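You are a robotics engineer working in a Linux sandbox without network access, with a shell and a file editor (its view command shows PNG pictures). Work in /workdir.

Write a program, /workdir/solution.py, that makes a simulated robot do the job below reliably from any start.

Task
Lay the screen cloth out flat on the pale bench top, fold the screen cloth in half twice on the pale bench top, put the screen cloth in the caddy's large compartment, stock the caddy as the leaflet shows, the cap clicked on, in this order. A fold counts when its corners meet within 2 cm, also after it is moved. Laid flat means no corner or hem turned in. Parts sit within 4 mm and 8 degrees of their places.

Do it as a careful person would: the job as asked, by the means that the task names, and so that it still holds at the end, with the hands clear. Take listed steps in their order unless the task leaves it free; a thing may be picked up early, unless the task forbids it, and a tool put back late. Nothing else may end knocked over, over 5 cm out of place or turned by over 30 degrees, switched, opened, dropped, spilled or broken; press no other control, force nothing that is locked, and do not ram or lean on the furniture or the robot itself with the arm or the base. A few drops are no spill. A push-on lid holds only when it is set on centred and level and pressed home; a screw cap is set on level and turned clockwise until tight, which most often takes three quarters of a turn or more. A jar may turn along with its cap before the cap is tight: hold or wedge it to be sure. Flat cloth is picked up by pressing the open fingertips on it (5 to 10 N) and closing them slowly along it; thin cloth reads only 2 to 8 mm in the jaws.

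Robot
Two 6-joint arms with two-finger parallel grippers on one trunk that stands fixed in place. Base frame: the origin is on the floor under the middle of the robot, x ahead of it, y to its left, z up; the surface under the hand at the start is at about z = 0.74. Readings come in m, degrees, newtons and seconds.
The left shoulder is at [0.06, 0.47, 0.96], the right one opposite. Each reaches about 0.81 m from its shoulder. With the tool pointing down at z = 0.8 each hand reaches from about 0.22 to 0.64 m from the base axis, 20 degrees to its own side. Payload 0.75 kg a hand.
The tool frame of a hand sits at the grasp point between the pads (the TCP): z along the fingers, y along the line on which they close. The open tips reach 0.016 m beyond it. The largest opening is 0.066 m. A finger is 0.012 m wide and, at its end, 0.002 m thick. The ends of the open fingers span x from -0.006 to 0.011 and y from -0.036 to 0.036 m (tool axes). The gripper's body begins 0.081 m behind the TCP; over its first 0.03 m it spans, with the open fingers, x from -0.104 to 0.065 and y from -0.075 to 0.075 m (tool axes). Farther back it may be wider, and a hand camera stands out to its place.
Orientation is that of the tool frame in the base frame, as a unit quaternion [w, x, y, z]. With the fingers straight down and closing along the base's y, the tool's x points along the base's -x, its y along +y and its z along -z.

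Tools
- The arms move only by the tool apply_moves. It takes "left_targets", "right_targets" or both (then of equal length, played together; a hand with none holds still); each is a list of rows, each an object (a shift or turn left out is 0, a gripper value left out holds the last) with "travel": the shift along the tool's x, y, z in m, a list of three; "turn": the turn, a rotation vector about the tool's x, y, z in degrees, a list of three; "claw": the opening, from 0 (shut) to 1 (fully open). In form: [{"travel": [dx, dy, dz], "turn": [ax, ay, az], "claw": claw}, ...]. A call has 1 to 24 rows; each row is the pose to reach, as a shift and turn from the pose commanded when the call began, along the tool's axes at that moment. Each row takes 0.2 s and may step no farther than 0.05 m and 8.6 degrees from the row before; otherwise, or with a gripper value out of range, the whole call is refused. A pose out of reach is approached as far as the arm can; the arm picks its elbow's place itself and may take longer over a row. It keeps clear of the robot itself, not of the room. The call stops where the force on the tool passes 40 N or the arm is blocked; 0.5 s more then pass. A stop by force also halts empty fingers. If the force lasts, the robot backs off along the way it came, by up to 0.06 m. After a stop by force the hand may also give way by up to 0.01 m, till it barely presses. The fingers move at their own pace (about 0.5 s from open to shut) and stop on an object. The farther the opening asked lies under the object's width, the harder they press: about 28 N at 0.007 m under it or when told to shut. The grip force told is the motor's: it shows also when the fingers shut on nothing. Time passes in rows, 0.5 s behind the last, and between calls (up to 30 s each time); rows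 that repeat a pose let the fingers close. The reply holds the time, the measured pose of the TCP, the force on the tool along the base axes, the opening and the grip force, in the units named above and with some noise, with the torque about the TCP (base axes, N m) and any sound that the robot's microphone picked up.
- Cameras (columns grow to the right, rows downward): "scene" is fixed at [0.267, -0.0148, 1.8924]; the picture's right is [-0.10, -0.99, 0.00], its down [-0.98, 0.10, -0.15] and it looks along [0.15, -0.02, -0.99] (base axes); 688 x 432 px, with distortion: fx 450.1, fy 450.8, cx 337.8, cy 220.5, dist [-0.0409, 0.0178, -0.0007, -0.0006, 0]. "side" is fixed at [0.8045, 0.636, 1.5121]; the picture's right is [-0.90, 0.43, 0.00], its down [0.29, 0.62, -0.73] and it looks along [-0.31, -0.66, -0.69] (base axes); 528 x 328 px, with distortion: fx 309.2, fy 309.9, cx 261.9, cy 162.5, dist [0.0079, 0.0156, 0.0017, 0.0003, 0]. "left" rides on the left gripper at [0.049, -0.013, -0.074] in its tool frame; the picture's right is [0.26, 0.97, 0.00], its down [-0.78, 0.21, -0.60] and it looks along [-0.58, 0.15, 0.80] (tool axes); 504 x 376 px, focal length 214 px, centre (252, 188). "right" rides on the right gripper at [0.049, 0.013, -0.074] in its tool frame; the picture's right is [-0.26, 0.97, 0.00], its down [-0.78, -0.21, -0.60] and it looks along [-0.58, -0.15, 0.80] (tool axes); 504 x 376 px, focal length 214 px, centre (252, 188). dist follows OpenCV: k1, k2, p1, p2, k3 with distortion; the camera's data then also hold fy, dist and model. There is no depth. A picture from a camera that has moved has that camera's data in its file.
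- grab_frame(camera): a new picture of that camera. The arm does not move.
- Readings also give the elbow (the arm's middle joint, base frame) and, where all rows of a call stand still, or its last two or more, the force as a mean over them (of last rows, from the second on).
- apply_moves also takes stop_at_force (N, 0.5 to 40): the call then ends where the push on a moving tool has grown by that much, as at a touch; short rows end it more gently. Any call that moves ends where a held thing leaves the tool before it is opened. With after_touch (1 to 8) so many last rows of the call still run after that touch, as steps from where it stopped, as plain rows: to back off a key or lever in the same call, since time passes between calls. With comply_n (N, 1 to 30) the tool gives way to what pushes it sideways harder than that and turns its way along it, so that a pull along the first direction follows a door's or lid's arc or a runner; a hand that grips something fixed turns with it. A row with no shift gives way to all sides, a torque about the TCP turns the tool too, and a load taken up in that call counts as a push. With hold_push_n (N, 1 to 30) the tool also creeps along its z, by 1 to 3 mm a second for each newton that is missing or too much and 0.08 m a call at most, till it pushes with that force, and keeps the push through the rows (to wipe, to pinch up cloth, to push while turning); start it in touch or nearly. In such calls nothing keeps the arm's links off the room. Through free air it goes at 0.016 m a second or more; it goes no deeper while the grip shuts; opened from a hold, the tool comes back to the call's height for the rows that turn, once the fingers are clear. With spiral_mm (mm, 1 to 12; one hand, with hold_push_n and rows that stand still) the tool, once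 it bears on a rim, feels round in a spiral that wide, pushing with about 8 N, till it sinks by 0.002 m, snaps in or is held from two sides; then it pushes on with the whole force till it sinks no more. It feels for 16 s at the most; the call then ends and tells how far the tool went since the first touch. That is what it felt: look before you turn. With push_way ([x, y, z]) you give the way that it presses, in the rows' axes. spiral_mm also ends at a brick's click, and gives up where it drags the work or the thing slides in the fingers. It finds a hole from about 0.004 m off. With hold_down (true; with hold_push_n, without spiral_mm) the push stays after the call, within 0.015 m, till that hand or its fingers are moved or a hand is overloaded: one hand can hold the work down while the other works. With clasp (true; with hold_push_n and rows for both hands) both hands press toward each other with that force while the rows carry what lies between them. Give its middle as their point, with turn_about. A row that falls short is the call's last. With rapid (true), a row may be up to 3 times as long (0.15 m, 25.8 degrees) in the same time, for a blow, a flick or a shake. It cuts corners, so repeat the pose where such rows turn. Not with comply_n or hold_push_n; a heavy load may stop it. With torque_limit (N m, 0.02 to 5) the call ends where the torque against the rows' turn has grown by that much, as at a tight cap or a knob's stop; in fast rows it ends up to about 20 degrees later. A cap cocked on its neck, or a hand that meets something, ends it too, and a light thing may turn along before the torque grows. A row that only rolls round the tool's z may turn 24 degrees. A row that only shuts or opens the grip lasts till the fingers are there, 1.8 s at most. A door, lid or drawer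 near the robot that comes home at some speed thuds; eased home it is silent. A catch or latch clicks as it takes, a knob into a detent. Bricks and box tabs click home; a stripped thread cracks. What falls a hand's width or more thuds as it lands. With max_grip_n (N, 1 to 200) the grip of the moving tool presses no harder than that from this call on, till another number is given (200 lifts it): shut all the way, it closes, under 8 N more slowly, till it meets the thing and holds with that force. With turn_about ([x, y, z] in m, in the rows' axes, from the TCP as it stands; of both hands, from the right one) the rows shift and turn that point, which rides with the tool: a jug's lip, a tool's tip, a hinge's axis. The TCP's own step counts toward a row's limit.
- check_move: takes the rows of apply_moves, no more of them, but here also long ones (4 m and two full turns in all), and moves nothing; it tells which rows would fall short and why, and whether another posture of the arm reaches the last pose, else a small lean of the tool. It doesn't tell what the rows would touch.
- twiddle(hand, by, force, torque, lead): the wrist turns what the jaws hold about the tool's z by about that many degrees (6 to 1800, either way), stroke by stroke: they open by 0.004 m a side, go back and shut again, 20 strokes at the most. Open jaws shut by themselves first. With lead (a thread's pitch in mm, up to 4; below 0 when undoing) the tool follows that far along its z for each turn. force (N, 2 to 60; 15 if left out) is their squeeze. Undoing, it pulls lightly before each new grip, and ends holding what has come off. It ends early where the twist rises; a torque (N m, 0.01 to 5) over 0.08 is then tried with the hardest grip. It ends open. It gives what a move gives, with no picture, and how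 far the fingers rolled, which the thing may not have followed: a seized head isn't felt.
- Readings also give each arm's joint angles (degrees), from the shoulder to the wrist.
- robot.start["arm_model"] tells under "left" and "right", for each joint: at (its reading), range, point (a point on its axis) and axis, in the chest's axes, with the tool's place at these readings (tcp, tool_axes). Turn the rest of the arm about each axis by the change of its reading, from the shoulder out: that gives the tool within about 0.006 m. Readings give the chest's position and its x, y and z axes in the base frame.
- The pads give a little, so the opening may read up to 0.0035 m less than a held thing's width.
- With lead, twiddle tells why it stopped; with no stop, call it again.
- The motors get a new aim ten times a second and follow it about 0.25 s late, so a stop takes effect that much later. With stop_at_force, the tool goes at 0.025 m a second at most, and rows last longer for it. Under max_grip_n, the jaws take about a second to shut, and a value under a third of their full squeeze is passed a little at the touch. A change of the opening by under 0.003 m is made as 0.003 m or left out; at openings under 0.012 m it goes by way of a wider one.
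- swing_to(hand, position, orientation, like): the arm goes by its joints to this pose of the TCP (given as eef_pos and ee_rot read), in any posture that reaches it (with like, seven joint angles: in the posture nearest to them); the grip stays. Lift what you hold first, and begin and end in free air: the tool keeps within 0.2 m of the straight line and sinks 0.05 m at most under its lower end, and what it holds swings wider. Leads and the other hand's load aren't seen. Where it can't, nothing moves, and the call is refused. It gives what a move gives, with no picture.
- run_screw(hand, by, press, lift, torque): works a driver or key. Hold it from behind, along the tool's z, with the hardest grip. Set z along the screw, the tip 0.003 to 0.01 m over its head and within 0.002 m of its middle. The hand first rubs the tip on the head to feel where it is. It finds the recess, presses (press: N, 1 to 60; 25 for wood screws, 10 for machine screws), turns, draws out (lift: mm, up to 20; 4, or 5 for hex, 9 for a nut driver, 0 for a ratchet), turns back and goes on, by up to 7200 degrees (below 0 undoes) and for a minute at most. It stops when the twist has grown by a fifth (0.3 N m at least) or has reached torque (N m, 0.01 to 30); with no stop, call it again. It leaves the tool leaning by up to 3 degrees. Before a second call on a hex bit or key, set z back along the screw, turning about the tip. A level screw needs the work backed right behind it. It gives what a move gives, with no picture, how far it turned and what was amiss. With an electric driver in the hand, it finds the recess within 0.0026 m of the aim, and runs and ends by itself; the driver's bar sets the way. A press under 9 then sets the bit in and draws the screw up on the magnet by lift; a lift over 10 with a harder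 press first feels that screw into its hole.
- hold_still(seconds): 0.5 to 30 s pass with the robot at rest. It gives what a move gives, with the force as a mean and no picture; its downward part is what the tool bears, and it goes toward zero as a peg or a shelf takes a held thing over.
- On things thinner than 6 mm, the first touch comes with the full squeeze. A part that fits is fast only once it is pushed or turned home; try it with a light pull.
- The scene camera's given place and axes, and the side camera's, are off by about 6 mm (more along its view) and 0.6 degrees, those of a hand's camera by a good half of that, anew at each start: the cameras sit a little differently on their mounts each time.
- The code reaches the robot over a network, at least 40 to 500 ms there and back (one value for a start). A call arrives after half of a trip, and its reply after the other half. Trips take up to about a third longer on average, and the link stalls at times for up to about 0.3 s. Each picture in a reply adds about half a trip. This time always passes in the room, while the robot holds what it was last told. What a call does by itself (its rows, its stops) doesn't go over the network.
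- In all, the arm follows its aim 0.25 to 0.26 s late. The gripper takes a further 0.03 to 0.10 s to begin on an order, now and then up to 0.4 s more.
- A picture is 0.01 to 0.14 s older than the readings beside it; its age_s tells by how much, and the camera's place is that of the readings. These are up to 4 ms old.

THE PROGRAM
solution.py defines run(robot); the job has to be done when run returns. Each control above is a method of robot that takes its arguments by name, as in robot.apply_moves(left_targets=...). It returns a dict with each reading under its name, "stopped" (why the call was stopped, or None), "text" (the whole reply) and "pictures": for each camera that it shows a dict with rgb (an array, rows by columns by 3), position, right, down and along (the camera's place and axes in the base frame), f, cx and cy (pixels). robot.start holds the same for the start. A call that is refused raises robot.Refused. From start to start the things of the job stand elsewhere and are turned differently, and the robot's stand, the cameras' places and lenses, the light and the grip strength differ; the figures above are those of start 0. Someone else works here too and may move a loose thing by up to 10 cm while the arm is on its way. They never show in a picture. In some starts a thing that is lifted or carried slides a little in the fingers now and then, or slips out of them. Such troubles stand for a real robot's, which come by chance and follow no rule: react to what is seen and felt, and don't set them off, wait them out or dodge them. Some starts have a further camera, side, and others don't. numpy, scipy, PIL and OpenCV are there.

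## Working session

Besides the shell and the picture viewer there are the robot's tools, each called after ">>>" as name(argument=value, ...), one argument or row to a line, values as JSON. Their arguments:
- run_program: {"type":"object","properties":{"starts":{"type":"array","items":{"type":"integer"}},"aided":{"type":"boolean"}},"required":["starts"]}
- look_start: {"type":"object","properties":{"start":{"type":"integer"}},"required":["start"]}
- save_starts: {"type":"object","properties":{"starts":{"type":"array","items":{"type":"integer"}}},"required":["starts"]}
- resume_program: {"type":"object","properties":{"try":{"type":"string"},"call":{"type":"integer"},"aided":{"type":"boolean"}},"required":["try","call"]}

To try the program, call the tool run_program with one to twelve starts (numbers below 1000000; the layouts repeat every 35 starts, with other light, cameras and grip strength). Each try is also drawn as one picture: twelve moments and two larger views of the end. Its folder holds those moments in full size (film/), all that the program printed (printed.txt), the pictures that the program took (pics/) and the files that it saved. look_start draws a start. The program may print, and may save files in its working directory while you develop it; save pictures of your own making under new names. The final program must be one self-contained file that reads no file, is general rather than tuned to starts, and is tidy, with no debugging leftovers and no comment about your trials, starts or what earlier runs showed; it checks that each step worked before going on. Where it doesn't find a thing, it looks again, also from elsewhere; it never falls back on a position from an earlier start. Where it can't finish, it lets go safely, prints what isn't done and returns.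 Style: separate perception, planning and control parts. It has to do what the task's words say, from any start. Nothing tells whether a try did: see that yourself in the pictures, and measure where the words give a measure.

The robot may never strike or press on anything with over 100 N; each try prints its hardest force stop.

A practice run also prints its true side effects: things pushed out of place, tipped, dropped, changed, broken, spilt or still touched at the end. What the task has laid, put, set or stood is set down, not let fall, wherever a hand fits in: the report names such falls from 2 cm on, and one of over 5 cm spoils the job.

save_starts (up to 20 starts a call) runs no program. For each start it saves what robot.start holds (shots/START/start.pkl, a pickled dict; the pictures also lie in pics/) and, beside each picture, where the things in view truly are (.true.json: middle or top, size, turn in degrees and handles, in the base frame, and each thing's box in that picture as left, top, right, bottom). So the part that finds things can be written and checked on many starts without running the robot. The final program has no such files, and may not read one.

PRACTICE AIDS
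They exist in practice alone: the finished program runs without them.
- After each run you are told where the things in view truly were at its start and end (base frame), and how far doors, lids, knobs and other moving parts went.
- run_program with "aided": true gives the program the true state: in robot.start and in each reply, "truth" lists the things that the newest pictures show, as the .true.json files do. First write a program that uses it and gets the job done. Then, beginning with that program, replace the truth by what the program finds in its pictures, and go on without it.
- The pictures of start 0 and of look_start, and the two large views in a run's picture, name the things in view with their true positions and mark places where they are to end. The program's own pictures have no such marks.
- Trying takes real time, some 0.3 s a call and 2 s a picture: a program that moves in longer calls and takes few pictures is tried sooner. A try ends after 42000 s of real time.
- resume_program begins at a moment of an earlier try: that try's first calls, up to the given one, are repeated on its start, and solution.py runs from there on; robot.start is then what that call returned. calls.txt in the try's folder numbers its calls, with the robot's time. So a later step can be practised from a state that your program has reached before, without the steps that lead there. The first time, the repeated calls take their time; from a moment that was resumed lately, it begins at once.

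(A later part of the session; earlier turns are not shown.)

>>> run_program(
  starts=[2,6,8,13,19,21,27,31],
  aided=true,
)

```text
start 2: the program ran to its end; ended at 137 s after 63 calls; force stops 0; side effects: none; picture: runs/031_start2/film.png
truly, at the start (base frame, m): screen cloth middle [0.485, 0.108, 0.76], its own corners [[0.601, 0.103, 0.746], [0.547, 0.123, 0.741], [0.451, 0.196, 0.741], [0.451, 0.051, 0.777]], 27% lying open; pale bench top top [0.645, -0.14, 0.74], turned 90.0 degrees; caddy's large compartment top [0.464, -0.435, 0.744], turned -90.0 degrees; screen cleaner middle [0.498, 0.252, 0.799], turned -54.0 degrees; dusting brush middle [0.326, 0.201, 0.8], turned -95.0 degrees; swab tube middle [0.336, 0.294, 0.789], turned -50.0 degrees; air bulb middle [0.331, 0.047, 0.801], turned -26.0 degrees; pump cap middle [0.311, 0.137, 0.759], turned -80.0 degrees; supplies tray middle [0.325, 0.196, 0.749], turned -95.0 degrees
truly, at the end (base frame, m): screen cloth middle [0.485, 0.108, 0.76], its own corners [[0.601, 0.103, 0.746], [0.547, 0.123, 0.741], [0.451, 0.196, 0.741], [0.451, 0.051, 0.777]], 27% lying open; pale bench top top [0.645, -0.14, 0.74], turned 90.0 degrees; caddy's large compartment top [0.464, -0.435, 0.744], turned -90.0 degrees; screen cleaner middle [0.498, 0.252, 0.799], turned -54.0 degrees; dusting brush middle [0.326, 0.201, 0.8], turned -95.0 degrees; swab tube middle [0.336, 0.294, 0.789], turned -50.0 degrees; air bulb middle [0.331, 0.047, 0.801], turned -26.0 degrees; pump cap middle [0.311, 0.137, 0.759], turned -80.0 degrees; supplies tray middle [0.325, 0.196, 0.749], turned -95.0 degrees
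CHECKPOINT ready call 44 t 104.3
done 136.2 145.75532245635986

start 6: the program ran to its end; ended at 142 s after 61 calls; force stops 0; side effects: none; picture: runs/031_start6/film.png
truly, at the start (base frame, m): screen cloth middle [0.532, 0.207, 0.76], its own corners [[0.629, 0.241, 0.752], [0.568, 0.267, 0.741], [0.42, 0.227, 0.743], [0.575, 0.079, 0.751]], 31% lying open; pale bench top top [0.645, -0.04, 0.74], turned 90.0 degrees; caddy's large compartment top [0.464, -0.335, 0.744], turned -90.0 degrees; screen cleaner middle [0.271, 0.382, 0.799], turned 157.0 degrees; dusting brush middle [0.33, 0.285, 0.8], turned -90.0 degrees; swab tube middle [0.45, 0.365, 0.785], turned 156.0 degrees; air bulb middle [0.325, 0.134, 0.801], turned -21.0 degrees; supplies tray middle [0.33, 0.28, 0.749], turned -90.0 degrees; cleaning caddy middle [0.5, -0.335, 0.758], turned -90.0 degrees
truly, at the end (base frame, m): screen cloth middle [0.532, 0.207, 0.76], its own corners [[0.629, 0.241, 0.752], [0.568, 0.267, 0.741], [0.42, 0.227, 0.743], [0.575, 0.079, 0.751]], 31% lying open; pale bench top top [0.645, -0.04, 0.74], turned 90.0 degrees; caddy's large compartment top [0.464, -0.335, 0.744], turned -90.0 degrees; screen cleaner middle [0.271, 0.382, 0.799], turned 157.0 degrees; dusting brush middle [0.33, 0.285, 0.8], turned -90.0 degrees; swab tube middle [0.45, 0.365, 0.785], turned 156.0 degrees; air bulb middle [0.325, 0.134, 0.801], turned -21.0 degrees; supplies tray middle [0.33, 0.28, 0.749], turned -90.0 degrees
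CHECKPOINT ready call 44 t 111.3
done 141.6 157.85055875778198

start 8: the program ran to its end; ended at 140 s after 63 calls; force stops 0; side effects: none; picture: runs/031_start8/film.png
truly, at the start (base frame, m): screen cloth middle [0.482, 0.129, 0.761], its own corners [[0.588, 0.13, 0.752], [0.52, 0.164, 0.741], [0.427, 0.138, 0.741], [0.501, 0.018, 0.776]], 23% lying open; pale bench top top [0.595, -0.19, 0.74], turned 90.0 degrees; caddy's large compartment top [0.414, -0.485, 0.744], turned -90.0 degrees; screen cleaner middle [0.449, 0.195, 0.799], turned -136.0 degrees; dusting brush middle [0.28, 0.135, 0.8], turned -90.0 degrees; swab tube middle [0.308, 0.28, 0.785], turned 4.0 degrees; air bulb middle [0.377, 0.016, 0.801], turned 172.0 degrees; pump cap middle [0.275, 0.024, 0.759], turned -177.0 degrees; supplies tray middle [0.28, 0.13, 0.749], turned -90.0 degrees
truly, at the end (base frame, m): screen cloth middle [0.482, 0.129, 0.761], its own corners [[0.588, 0.13, 0.752], [0.52, 0.164, 0.741], [0.427, 0.138, 0.741], [0.501, 0.018, 0.776]], 23% lying open; pale bench top top [0.595, -0.19, 0.74], turned 90.0 degrees; caddy's large compartment top [0.414, -0.485, 0.744], turned -90.0 degrees; screen cleaner middle [0.449, 0.195, 0.799], turned -136.0 degrees; dusting brush middle [0.28, 0.135, 0.8], turned -90.0 degrees; swab tube middle [0.308, 0.28, 0.785], turned 4.0 degrees; air bulb middle [0.377, 0.016, 0.801], turned 172.0 degrees; pump cap middle [0.275, 0.024, 0.759], turned -177.0 degrees; supplies tray middle [0.28, 0.13, 0.749], turned -90.0 degrees
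CHECKPOINT ready call 44 t 107.3
done 139.0 151.78601384162903

start 13: the program ran to its end; ended at 125 s after 63 calls; force stops 0; side effects: none; picture: runs/031_start13/film.png
truly, at the start (base frame, m): screen cloth middle [0.449, 0.064, 0.76], its own corners [[0.562, 0.034, 0.748], [0.526, 0.066, 0.741], [0.411, 0.156, 0.741], [0.365, -0.052, 0.756]], 31% lying open; pale bench top top [0.645, -0.19, 0.74], turned 90.0 degrees; caddy's large compartment top [0.464, -0.485, 0.744], turned -90.0 degrees; screen cleaner middle [0.316, 0.169, 0.803], turned -154.0 degrees; dusting brush middle [0.326, 0.107, 0.8], turned -91.0 degrees; swab tube middle [0.415, 0.219, 0.785], turned -88.0 degrees; air bulb middle [0.552, -0.05, 0.801], turned -76.0 degrees; pump cap middle [0.551, 0.151, 0.755], turned 159.0 degrees; supplies tray middle [0.326, 0.102, 0.749], turned -91.0 degrees
truly, at the end (base frame, m): screen cloth middle [0.449, 0.064, 0.76], its own corners [[0.562, 0.034, 0.748], [0.526, 0.066, 0.741], [0.411, 0.156, 0.741], [0.365, -0.052, 0.756]], 31% lying open; pale bench top top [0.645, -0.19, 0.74], turned 90.0 degrees; caddy's large compartment top [0.464, -0.485, 0.744], turned -90.0 degrees; screen cleaner middle [0.316, 0.169, 0.803], turned -154.0 degrees; dusting brush middle [0.326, 0.107, 0.8], turned -91.0 degrees; swab tube middle [0.415, 0.219, 0.785], turned -88.0 degrees; air bulb middle [0.552, -0.05, 0.801], turned -76.0 degrees; pump cap middle [0.551, 0.151, 0.755], turned 159.0 degrees; supplies tray middle [0.326, 0.102, 0.749], turned -91.0 degrees
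CHECKPOINT ready call 44 t 96.1
done 124.8 135.12981820106506

start 19: the program ran to its end; ended at 120 s after 63 calls; force stops 0; side effects: none; picture: runs/031_start19/film.png
truly, at the start (base frame, m): screen cloth middle [0.438, 0.072, 0.758], its own corners [[0.557, 0.074, 0.752], [0.485, 0.112, 0.742], [0.398, 0.177, 0.741], [0.415, -0.048, 0.768]], 30% lying open; pale bench top top [0.645, -0.19, 0.74], turned 90.0 degrees; caddy's large compartment top [0.464, -0.485, 0.744], turned -90.0 degrees; screen cleaner middle [0.344, 0.313, 0.799], turned -1.0 degrees; dusting brush middle [0.33, 0.135, 0.8], turned -90.0 degrees; swab tube middle [0.478, 0.137, 0.785], turned 43.0 degrees; air bulb middle [0.485, 0.197, 0.801], turned -95.0 degrees; pump cap middle [0.517, 0.028, 0.755], turned 122.0 degrees; supplies tray middle [0.33, 0.13, 0.749], turned -90.0 degrees
truly, at the end (base frame, m): screen cloth middle [0.438, 0.072, 0.758], its own corners [[0.557, 0.074, 0.752], [0.485, 0.112, 0.742], [0.398, 0.177, 0.741], [0.415, -0.048, 0.768]], 30% lying open; pale bench top top [0.645, -0.19, 0.74], turned 90.0 degrees; caddy's large compartment top [0.464, -0.485, 0.744], turned -90.0 degrees; screen cleaner middle [0.344, 0.313, 0.799], turned -1.0 degrees; dusting brush middle [0.33, 0.135, 0.8], turned -90.0 degrees; swab tube middle [0.478, 0.137, 0.785], turned 43.0 degrees; air bulb middle [0.485, 0.197, 0.801], turned -95.0 degrees; pump cap middle [0.517, 0.028, 0.755], turned 122.0 degrees; supplies tray middle [0.33, 0.13, 0.749], turned -90.0 degrees
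CHECKPOINT ready call 44 t 92.1
done 119.8 136.86800622940063

start 21: the program ran to its end; ended at 124 s after 63 calls; force stops 0; side effects: none; picture: runs/031_start21/film.png
truly, at the start (base frame, m): screen cloth middle [0.585, 0.149, 0.774], its own corners [[0.683, 0.144, 0.745], [0.622, 0.161, 0.741], [0.483, 0.164, 0.741], [0.573, 0.072, 0.764]], 19% lying open; pale bench top top [0.695, -0.09, 0.74], turned 90.0 degrees; caddy's large compartment top [0.514, -0.385, 0.744], turned -90.0 degrees; screen cleaner middle [0.466, 0.236, 0.799], turned 12.0 degrees; dusting brush middle [0.369, 0.205, 0.8], turned -94.0 degrees; swab tube middle [0.408, 0.392, 0.785], turned -117.0 degrees; air bulb middle [0.559, 0.123, 0.801], turned -115.0 degrees; pump cap middle [0.535, -0.017, 0.755], turned -63.0 degrees; supplies tray middle [0.369, 0.2, 0.749], turned -94.0 degrees
truly, at the end (base frame, m): screen cloth middle [0.585, 0.149, 0.774], its own corners [[0.683, 0.144, 0.745], [0.622, 0.161, 0.741], [0.483, 0.164, 0.741], [0.573, 0.072, 0.764]], 19% lying open; pale bench top top [0.695, -0.09, 0.74], turned 90.0 degrees; caddy's large compartment top [0.514, -0.385, 0.744], turned -90.0 degrees; screen cleaner middle [0.466, 0.236, 0.799], turned 12.0 degrees; dusting brush middle [0.369, 0.205, 0.8], turned -94.0 degrees; swab tube middle [0.408, 0.392, 0.785], turned -117.0 degrees; air bulb middle [0.559, 0.123, 0.801], turned -115.0 degrees; pump cap middle [0.535, -0.017, 0.755], turned -63.0 degrees; supplies tray middle [0.369, 0.2, 0.749], turned -94.0 degrees
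CHECKPOINT ready call 44 t 94.6
done 124.3 149.04221272468567

start 27: the program ran to its end; ended at 124 s after 63 calls; force stops 0; side effects: none; picture: runs/031_start27/film.png
truly, at the start (base frame, m): screen cloth middle [0.459, 0.219, 0.758], its own corners [[0.565, 0.179, 0.744], [0.526, 0.215, 0.741], [0.438, 0.328, 0.741], [0.43, 0.159, 0.752]], 28% lying open; pale bench top top [0.645, -0.14, 0.74], turned 90.0 degrees; caddy's large compartment top [0.464, -0.435, 0.744], turned -90.0 degrees; screen cleaner middle [0.461, 0.073, 0.799], turned 40.0 degrees; dusting brush middle [0.306, 0.167, 0.8], turned -89.0 degrees; swab tube middle [0.478, 0.357, 0.753], turned -48.0 degrees; air bulb middle [0.3, 0.013, 0.801], turned 105.0 degrees; pump cap middle [0.393, 0.311, 0.755], turned 146.0 degrees; supplies tray middle [0.306, 0.162, 0.749], turned -89.0 degrees
truly, at the end (base frame, m): screen cloth middle [0.459, 0.219, 0.758], its own corners [[0.565, 0.179, 0.744], [0.526, 0.215, 0.741], [0.438, 0.328, 0.741], [0.43, 0.159, 0.752]], 28% lying open; pale bench top top [0.645, -0.14, 0.74], turned 90.0 degrees; caddy's large compartment top [0.464, -0.435, 0.744], turned -90.0 degrees; screen cleaner middle [0.461, 0.073, 0.799], turned 40.0 degrees; dusting brush middle [0.306, 0.167, 0.8], turned -89.0 degrees; swab tube middle [0.478, 0.357, 0.753], turned -48.0 degrees; air bulb middle [0.3, 0.013, 0.801], turned 105.0 degrees; pump cap middle [0.393, 0.311, 0.755], turned 146.0 degrees; supplies tray middle [0.306, 0.162, 0.749], turned -89.0 degrees
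CHECKPOINT ready call 44 t 94.7
done 123.5 136.6062834262848

start 31: the program ran to its end; ended at 124 s after 63 calls; force stops 0; side effects: none; picture: runs/031_start31/film.png
truly, at the start (base frame, m): screen cloth middle [0.43, 0.144, 0.76], its own corners [[0.538, 0.116, 0.754], [0.482, 0.168, 0.741], [0.39, 0.232, 0.742], [0.359, 0.028, 0.741]], 26% lying open; pale bench top top [0.645, -0.14, 0.74], turned 90.0 degrees; caddy's large compartment top [0.464, -0.435, 0.744], turned -90.0 degrees; screen cleaner middle [0.528, 0.086, 0.799], turned 174.0 degrees; dusting brush middle [0.32, 0.204, 0.8], turned -90.0 degrees; swab tube middle [0.284, 0.364, 0.785], turned 49.0 degrees; air bulb middle [0.423, -0.087, 0.801], turned 106.0 degrees; pump cap middle [0.287, 0.031, 0.755], turned 123.0 degrees; supplies tray middle [0.32, 0.199, 0.749], turned -90.0 degrees
truly, at the end (base frame, m): screen cloth middle [0.43, 0.144, 0.76], its own corners [[0.538, 0.116, 0.754], [0.482, 0.168, 0.741], [0.39, 0.232, 0.742], [0.359, 0.028, 0.741]], 26% lying open; pale bench top top [0.645, -0.14, 0.74], turned 90.0 degrees; caddy's large compartment top [0.464, -0.435, 0.744], turned -90.0 degrees; screen cleaner middle [0.528, 0.086, 0.799], turned 174.0 degrees; dusting brush middle [0.32, 0.204, 0.8], turned -90.0 degrees; swab tube middle [0.284, 0.364, 0.785], turned 49.0 degrees; air bulb middle [0.423, -0.087, 0.801], turned 106.0 degrees; pump cap middle [0.287, 0.031, 0.755], turned 123.0 degrees; supplies tray middle [0.32, 0.199, 0.749], turned -90.0 degrees
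CHECKPOINT ready call 44 t 95.8
done 123.4 139.89195823669434
```

```bash
cd /workdir/dev; cat > data.py <<'EOF'
import pickle,glob,numpy as np
from lib import *
from util import sheet
def unpack(d):
    v=View.__new__(View); v.rgb=d['rgb']; v.pose=Pose(d['place'],d['axes']); v.focal=d['focal']; v.centre=d['centre']; v.distortion=d['dist']; v.cache={}; v.joints=None
    v.tag=d.get('tag'); v.side=d.get('side'); return v
STARTS=[2,6,8,13,19,21,27,31]
def get(s):
    d=pickle.load(open(f'/workdir/runs/031_start{s}/data.pkl','rb'))
    return unpack(d['scene']),[unpack(v) for v in d['views']],{**d['truth2'],**d['truth']}
def crop(v,p,r,k):
    c=v.project(np.array(p)); M=np.array([[k,0,r*k-k*c[0]],[0,k,r*k-k*c[1]]])
    return cv2.warpAffine(np.clip(v.rgb,0,255).astype(np.uint8),M,(int(2*r*k),int(2*r*k)),flags=cv2.INTER_CUBIC)
EOF
python3 - <<'EOF'
from data import *
ims=[]
for s in (2,13):
    sc,V,T=get(s); ims+=[v.rgb for v in V[:2]]
    g=Grid(np.array([0.3,-0.62]),np.array([0.68,-0.2]),0.001)
    ims.append(cv2.remap(V[0].rgb,g.pixels(V[0],0.776),None,cv2.INTER_CUBIC))
sheet(ims,3,'a')
ims=[]
for s in STARTS:
    sc,V,T=get(s); ims.append(crop(sc,np.array(T["supplies tray"]['centre'])+[0.1,-0.01,0],95,2))
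sheet(ims,4,'b',STARTS)
EOF
```

```text
(no output)
```

View /workdir/view/a.png

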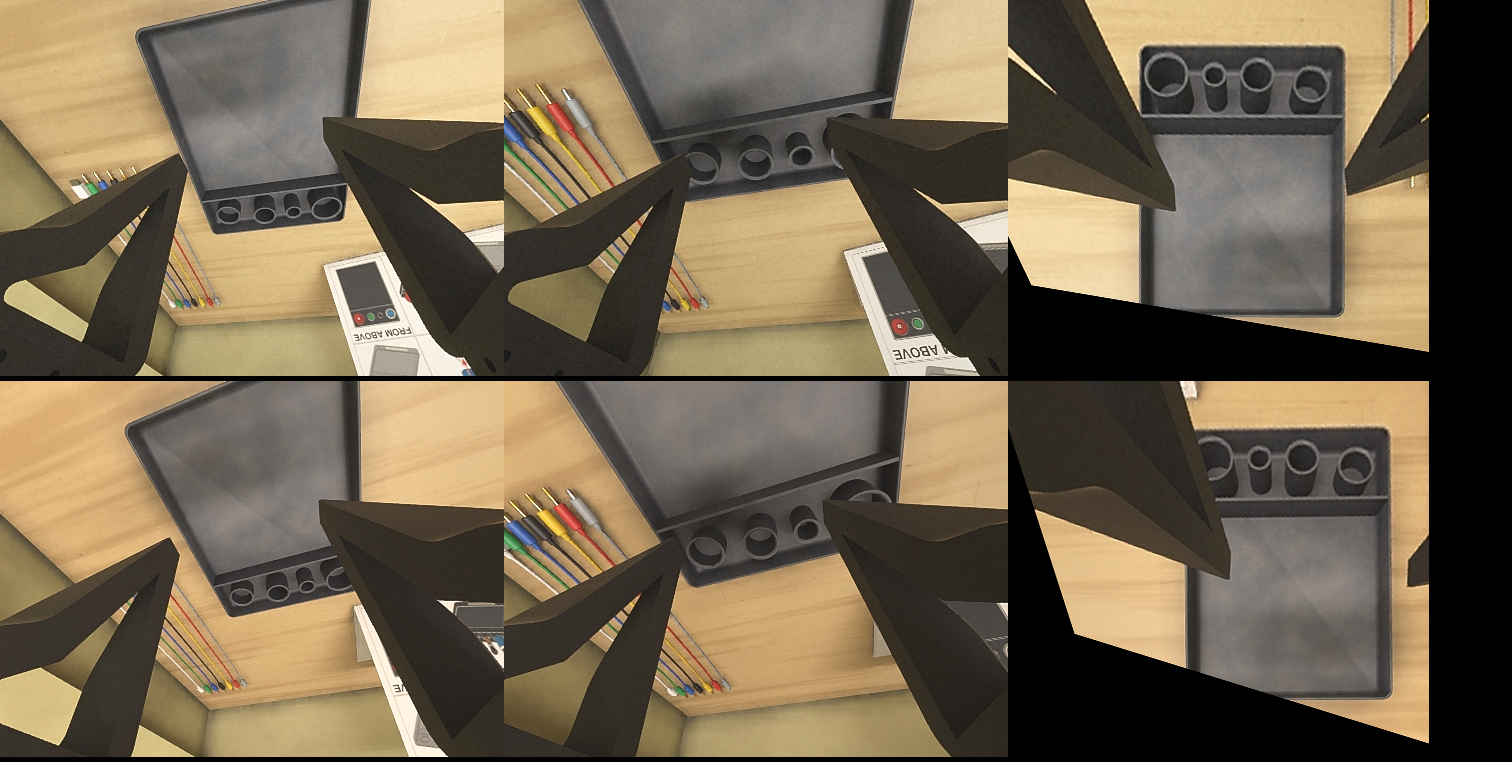

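View /workdir/view/b.png

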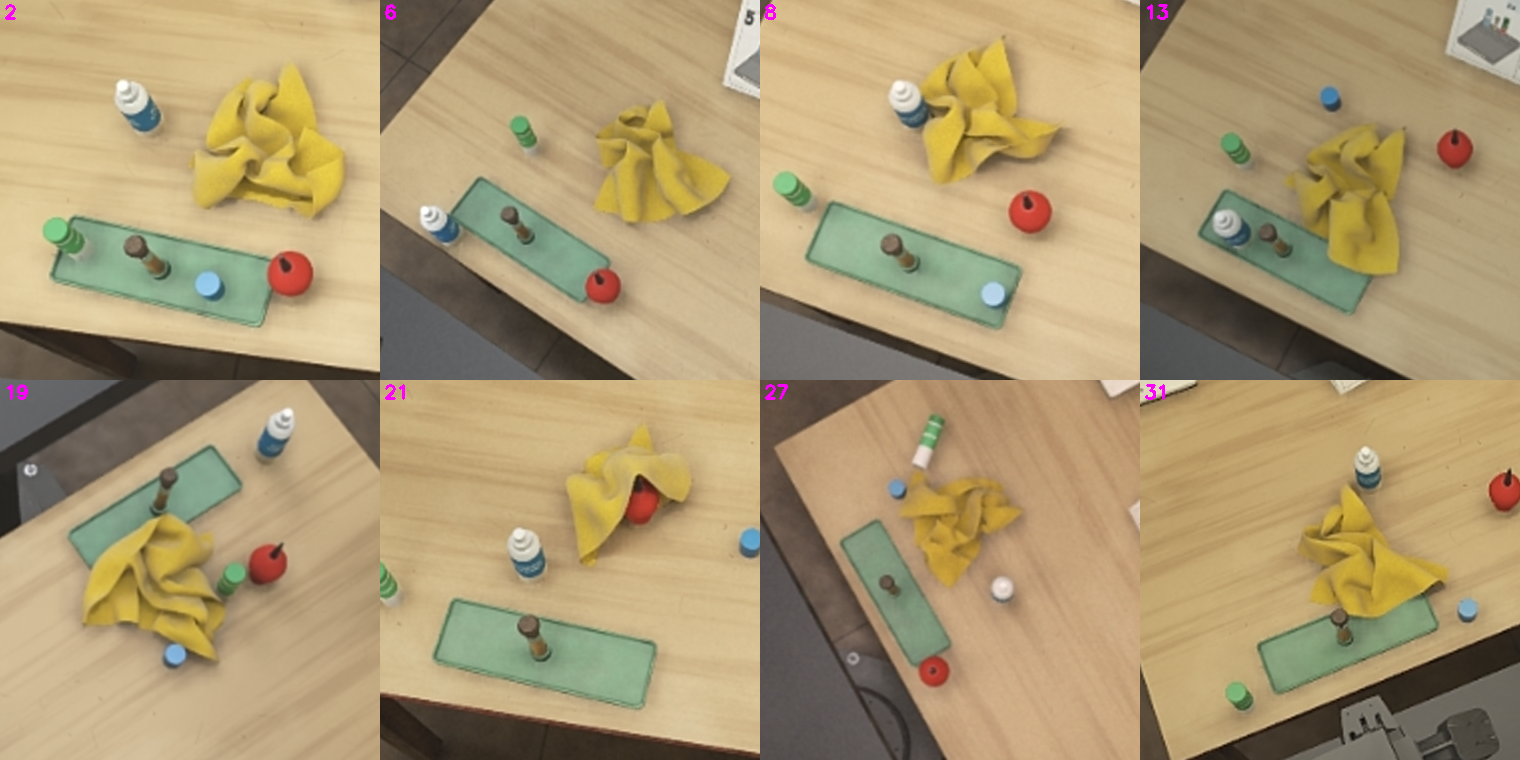

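```bash
cd /workdir/dev; cat > m1.py <<'EOF'
from data import *
from scipy.optimize import minimize
def finger_mask(v,side,opening=0.066):
    m=np.zeros(v.rgb.shape[:2],np.uint8); cam=Pose(CAMERA_PLACE[side],CAMERA_AXES[side])
    for s in (-1,1):
        P=np.array([[x,s*y,0.0148-d] for d in (0,0.03,0.07) for x in (-0.0011-0.18*d,0.0087+0.21*d) for y in (opening/2,opening/2+0.0021+0.41*d)])
        cv2.fillConvexPoly(m,cv2.convexHull(v.project(P,cam).astype(np.int32)),1)
    return grow(m,8)
D=[]
for s in STARTS:
    sc,V,T=get(s); c=np.array(T["caddy's large compartment"]['top'])+[0.036,0,0]
    for v in V[:2]:
        g=np.log(blur(v.rgb.mean(2),0.6)+4); D.append((s,v,g,finger_mask(v,'right'),c))
ang=np.radians(np.arange(0,360,8)); ring=np.c_[np.cos(ang),np.sin(ang),0*ang]
def score(d,p,off=(0,0)):
    s,v,g,m,c=d; x,y,z,r=p; ctr=np.array([c[0]+x+off[0],c[1]+y+off[1],z])
    px=[v.project(ctr+ring*(r+k)) for k in (-0.0022,0,0.0022)]
    ok=(sample(m,px[1])<0.01)&v.inside(px[1],3); a,b,e=[sample(g,q) for q in px]
    return (np.minimum(b-a,b-e)+0.5*(2*b-a-e)).clip(-0.2,0.5)[ok].sum()/len(ang)
P=np.array([[0.112,0.078,0.774,0.0205],[0.112,0.028,0.774,0.010],[0.112,-0.012,0.776,0.016],[0.112,-0.062,0.765,0.0165]])
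off=np.zeros((len(D),2))
if __name__=='__main__':
  for k in range(4):
    best=max(((sum(score(d,(x,y,z,P[k,3])) for d in D[::3]),x,y,z) for x in np.arange(0.098,0.12,0.002) for y in P[k,1]+np.arange(-0.006,0.007,0.002) for z in np.arange(0.755,0.79,0.003)))
    P[k,:3]=best[1:]
  for it in range(3):
    for k in range(4):
        f=lambda q:-sum(score(d,q/1000,o) for d,o in zip(D,off)); r=minimize(f,P[k]*1000,method='Nelder-Mead',options=dict(initial_simplex=P[k]*1000+np.vstack([np.zeros(4),np.eye(4)]),xatol=0.05,fatol=1e-3)); P[k]=r.x/1000
    for i,d in enumerate(D):
        f=lambda q:-sum(score(d,p,q/1000) for p in P); r=minimize(f,off[i]*1000,method='Nelder-Mead',options=dict(initial_simplex=off[i]*1000+np.vstack([np.zeros(2),np.eye(2)]),xatol=0.05,fatol=1e-3)); off[i]=r.x/1000
    print(np.round(P*1000,1).tolist())
  print(np.round(off*1000,1).tolist())
  ims=[]
  for k in range(4):
    acc=0;n=0
    for d,o in zip(D,off):
        s,v,g,m,c=d; ctr=c[:2]+P[k,:2]+o; G=Grid(ctr-0.035,ctr+0.035,0.0002); px=G.pixels(v,P[k,2]); w=1-remap(m,px); acc=acc+remap(v.rgb.mean(2),px)*w; n=n+w
    im=acc/(n+1e-6); ims.append(np.clip(im*2,0,255).astype(np.uint8))
    rr=length(G.xy-ctr); print(k,[ (round(r*1000,1),int(im[(abs(rr-r)<0.00025)].mean())) for r in P[k,3]+np.arange(-0.003,0.0031,0.0005)])
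  sheet(ims,4,'a')
EOF
python3 m1.py; python3 - <<'EOF'
from data import *
ims=[];L=[]
for n in ['screen cleaner','dusting brush','swab tube','air bulb','pump cap']:
    k=0
    for s in STARTS:
        sc,V,T=get(s)
        for v in V:
            if v.tag==n and k<7: ims.append(crop(v,T[n]['centre'],55,2)); L.append(s); k+=1
sheet(ims,7,'b',L)
EOF
```

```text
[[106.3, 77.4, 775.4, 19.8], [104.9, 29.6, 776.1, 10.6], [104.6, -13.4, 776.4, 15.5], [102.9, -68.2, 769.7, 16.7]]
[[104.7, 77.4, 776.5, 20.3], [104.4, 29.7, 776.7, 10.6], [103.9, -13.1, 777.4, 15.5], [103.3, -69.5, 768.6, 17.3]]
[[103.2, 76.9, 778.2, 20.1], [104.2, 29.7, 776.9, 10.6], [103.7, -13.1, 777.6, 15.5], [103.4, -69.5, 768.5, 17.3]]
[[0.1, -0.6], [0.3, -0.7], [0.6, 5.4], [-0.4, 2.1], [-0.7, -4.1], [0.0, -3.6], [-1.4, 4.3], [2.5, -0.9], [-0.5, 0.9], [0.3, 0.7], [-5.5, -2.7], [-4.3, -2.6], [2.1, 1.6], [2.9, 1.6], [-2.5, -1.3], [-2.3, -1.6]]
0 [(np.float64(17.1), 57), (np.float64(17.6), 63), (np.float64(18.1), 71), (np.float64(18.6), 79), (np.float64(19.1), 87), (np.float64(19.6), 94), (np.float64(20.1), 97), (np.float64(20.6), 96), (np.float64(21.1), 91), (np.float64(21.6), 83), (np.float64(22.1), 75), (np.float64(22.6), 69), (np.float64(23.1), 65)]
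1 [(np.float64(7.6), 46), (np.float64(8.1), 53), (np.float64(8.6), 62), (np.float64(9.1), 72), (np.float64(9.6), 80), (np.float64(10.1), 87), (np.float64(10.6), 89), (np.float64(11.1), 88), (np.float64(11.6), 83), (np.float64(12.1), 77), (np.float64(12.6), 71), (np.float64(13.1), 67), (np.float64(13.6), 65)]
2 [(np.float64(12.5), 49), (np.float64(13.0), 54), (np.float64(13.5), 62), (np.float64(14.0), 70), (np.float64(14.5), 77), (np.float64(15.0), 82), (np.float64(15.5), 84), (np.float64(16.0), 83), (np.float64(16.5), 78), (np.float64(17.0), 72), (np.float64(17.5), 66), (np.float64(18.0), 63), (np.float64(18.5), 60)]
3 [(np.float64(14.3), 58), (np.float64(14.8), 62), (np.float64(15.3), 67), (np.float64(15.8), 73), (np.float64(16.3), 78), (np.float64(16.8), 81), (np.float64(17.3), 83), (np.float64(17.8), 82), (np.float64(18.3), 78), (np.float64(18.8), 71), (np.float64(19.3), 66), (np.float64(19.8), 61), (np.float64(20.3), 58)]
```

View /workdir/view/a.png

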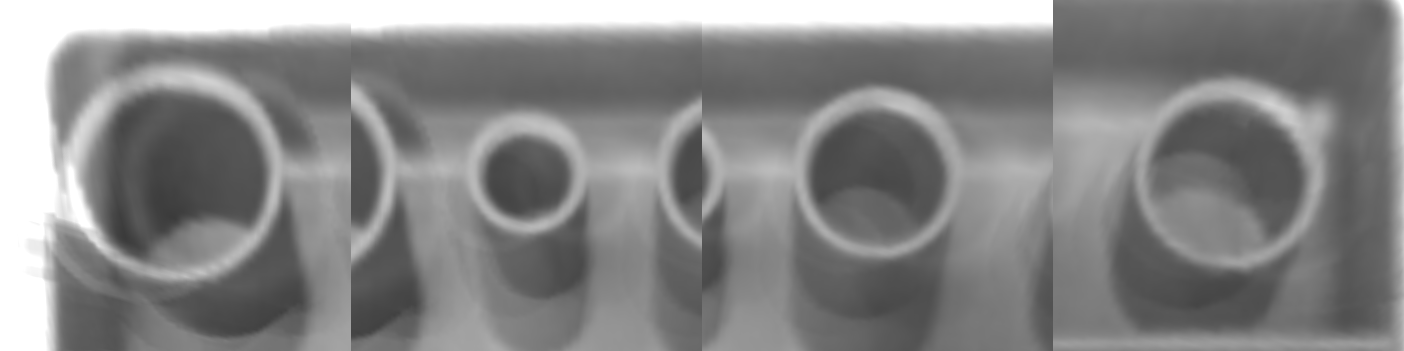

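View /workdir/view/b.png

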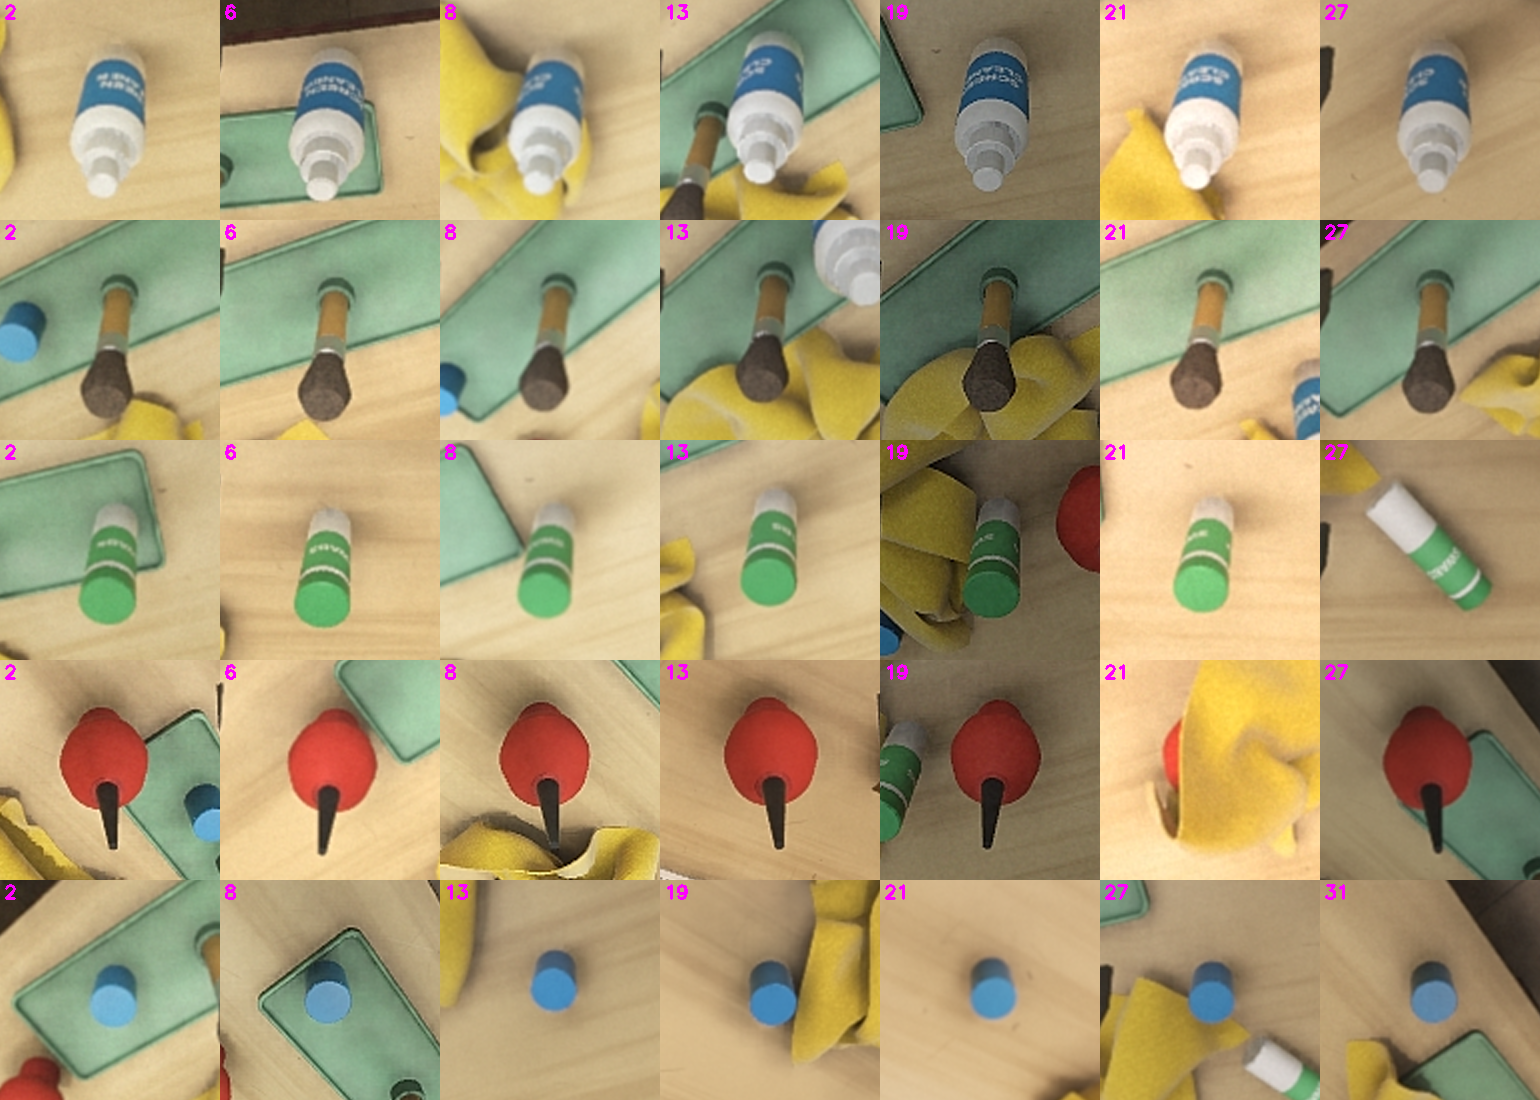

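```bash
cd /workdir/dev; cat > m2.py <<'EOF'
from data import *
import util
PROF={'screen cleaner':[(0,18,20,18,'grey'),(20,18,77,18,'blue'),(77,18,90,13,'white'),(90,11,103,11,'white'),(103,7,118,7,'white')],
'dusting brush':[(12,8,62,8,'orange'),(62,8.5,80,8.5,'steel'),(80,8,100,12,'brown'),(100,12,112,8,'brown')],
'swab tube':[(0,13,33,13,'white2'),(33,13,90,13.5,'green')],
'air bulb':[(0,14.5,20,14.5,'red'),(20,15,45,25,'red'),(45,25,77,8,'red'),(77,5,122,2,'black')],
'pump cap':[(0,13.5,31,13.5,'sky')]}
ang=np.radians(np.arange(0,360,15)); ring=np.c_[np.cos(ang),np.sin(ang),0*ang]
S={}
def collect(v,T,kind):
    t=tints(v)
    for n,pr in PROF.items():
        if n not in T or T[n].get('tilt',0)>10 or (v.__dict__.get('tag') not in (None,n)): continue
        foot=np.array([*T[n]['centre'][:2],T[n]['foot_top_z'][0]]); lab=np.zeros(t.shape[:2],np.uint8)
        for i,(h0,r0,h1,r1,c) in enumerate(pr):
            P=np.vstack([foot+(ring*r0+[0,0,h0])/1000,foot+(ring*r1+[0,0,h1])/1000]); cv2.fillConvexPoly(lab,cv2.convexHull((v.project(P)*16).astype(np.int32)),i+1,8,4)
        for c in set(p[4] for p in pr):
            m=shrink(np.isin(lab,[i+1 for i,p in enumerate(pr) if p[4]==c]),4 if kind=='hand' else 1)
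            if m.sum()>3: S.setdefault((c,kind),[]).append(np.median(t[m],0))
    def at(name,p):
        q=v.project(np.array(p))
        if v.inside(q,3): S.setdefault((name,kind),[]).append(t[int(q[1]),int(q[0])])
    if kind=='scene' or v.tag=='dusting brush': at('tray',np.array(T['supplies tray']['centre'])+[0.022*np.sign(v.pose.place[0]-0.33),0.03,-0.005])
    if kind=='scene' or v.tag=='caddy':
        c=np.array(T["caddy's large compartment"]['top']); at('caddy',c+[0.02,0,0])
for s in STARTS:
    sc,V,T=get(s); collect(sc,T,'scene')
    for v in V: collect(v,T,'hand')
    print(s,[ (side,np.round(np.ptp([wood_colour(v.rgb) for v in V if v.side==side],axis=0),2).tolist()) for side in SIDES])
for k in sorted(S):
    a=np.array(S[k]); print(k,len(a),'lo',np.round(np.percentile(a,8,0),2),'med',np.round(np.median(a,0),2),'hi',np.round(np.percentile(a,92,0),2))
EOF
python3 m2.py
```

```text
2 [('left', [0.009999999776482582, 0.019999999552965164, 0.07000000029802322]), ('right', [0.029999999329447746, 0.07000000029802322, 0.14000000059604645])]
6 [('left', [0.0, 0.009999999776482582, 0.10999999940395355]), ('right', [0.0, 0.009999999776482582, 0.09000000357627869])]
8 [('left', [0.009999999776482582, 0.019999999552965164, 0.03999999910593033]), ('right', [0.029999999329447746, 0.07999999821186066, 0.20999999344348907])]
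13 [('left', [0.009999999776482582, 0.009999999776482582, 0.12999999523162842]), ('right', [0.019999999552965164, 0.03999999910593033, 0.09000000357627869])]
19 [('left', [0.009999999776482582, 0.019999999552965164, 0.12999999523162842]), ('right', [0.019999999552965164, 0.03999999910593033, 0.23999999463558197])]
21 [('left', [0.03999999910593033, 0.019999999552965164, 0.07000000029802322]), ('right', [0.029999999329447746, 0.07000000029802322, 0.15000000596046448])]
27 [('left', [0.009999999776482582, 0.019999999552965164, 0.11999999731779099]), ('right', [0.029999999329447746, 0.03999999910593033, 0.12999999523162842])]
31 [('left', [0.009999999776482582, 0.009999999776482582, 0.05000000074505806]), ('right', [0.029999999329447746, 0.05000000074505806, 0.14000000059604645])]
('black', 'hand') 8 lo [ 0.   -0.22 -1.47] med [ 0.02 -0.16 -1.35] hi [ 0.15  0.14 -0.81]
('black', 'scene') 8 lo [ 0.32 -0.17 -1.25] med [ 0.55 -0.12 -1.12] hi [ 0.7   0.04 -0.77]
('blue', 'hand') 8 lo [-0.68 -0.55 -0.59] med [-0.5  -0.45 -0.46] hi [-0.35 -0.4  -0.34]
('blue', 'scene') 7 lo [-0.38 -0.41 -0.56] med [-0.37 -0.36 -0.48] hi [-0.3  -0.31 -0.35]
('brown', 'hand') 8 lo [ 0.   -0.14 -1.  ] med [ 0.02 -0.11 -0.87] hi [ 0.06 -0.06 -0.78]
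('brown', 'scene') 8 lo [-0.06 -0.16 -0.54] med [-0.04 -0.1  -0.47] hi [ 0.02 -0.08 -0.28]
('caddy', 'hand') 8 lo [-0.15 -0.33 -0.3 ] med [-0.15 -0.32 -0.26] hi [-0.12 -0.31 -0.24]
('caddy', 'scene') 8 lo [-0.14 -0.32 -0.42] med [-0.1  -0.27 -0.33] hi [-0.05 -0.26 -0.23]
('green', 'hand') 7 lo [-0.69  0.18 -0.18] med [-0.61  0.2  -0.12] hi [-0.6   0.21 -0.06]
('green', 'scene') 7 lo [-0.49  0.04 -0.15] med [-0.42  0.09 -0.01] hi [-0.34  0.11  0.17]
('grey', 'scene') 7 lo [-0.13 -0.11 -0.25] med [ 0.   -0.05 -0.17] hi [ 0.07  0.04 -0.11]
('orange', 'hand') 8 lo [ 0.09  0.21 -0.63] med [ 0.1   0.25 -0.48] hi [ 0.12  0.3  -0.4 ]
('orange', 'scene') 7 lo [-0.1  -0.03 -0.68] med [-0.05  0.07 -0.59] hi [ 0.03  0.12 -0.42]
('red', 'hand') 8 lo [ 0.54 -0.11 -1.16] med [ 0.9  -0.08 -1.09] hi [ 0.93  0.23 -0.61]
('red', 'scene') 8 lo [ 0.78 -0.13 -1.  ] med [ 0.86 -0.08 -0.86] hi [ 0.93 -0.03 -0.71]
('sky', 'hand') 7 lo [-0.79 -0.57 -0.25] med [-0.69 -0.52 -0.15] hi [-0.48 -0.44 -0.1 ]
('sky', 'scene') 7 lo [-0.47 -0.46 -0.03] med [-0.37 -0.43  0.03] hi [-0.27 -0.39  0.18]
('steel', 'hand') 8 lo [-0.13 -0.11 -0.49] med [-0.11 -0.03 -0.42] hi [ 0.07  0.18 -0.35]
('steel', 'scene') 3 lo [-0.11  0.01 -0.47] med [-0.09  0.05 -0.46] hi [-0.06  0.05 -0.45]
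('tray', 'hand') 8 lo [-0.38 -0.09 -0.26] med [-0.35 -0.08 -0.15] hi [-0.31 -0.04 -0.11]
('tray', 'scene') 8 lo [-0.34 -0.14 -0.03] med [-0.33 -0.11 -0.  ] hi [-0.28 -0.09  0.12]
('white', 'hand') 8 lo [-0.12 -0.25  0.01] med [-0.11 -0.24  0.09] hi [-0.1  -0.23  0.17]
('white', 'scene') 8 lo [-0.13 -0.29  0.13] med [-0.11 -0.24  0.25] hi [-0.05 -0.23  0.36]
('white2', 'hand') 7 lo [-0.15 -0.21 -0.19] med [-0.09 -0.16 -0.17] hi [-0.04 -0.11 -0.05]
('white2', 'scene') 7 lo [-0.16 -0.15 -0.3 ] med [-0.01 -0.14 -0.06] hi [0.05 0.02 0.07]
```

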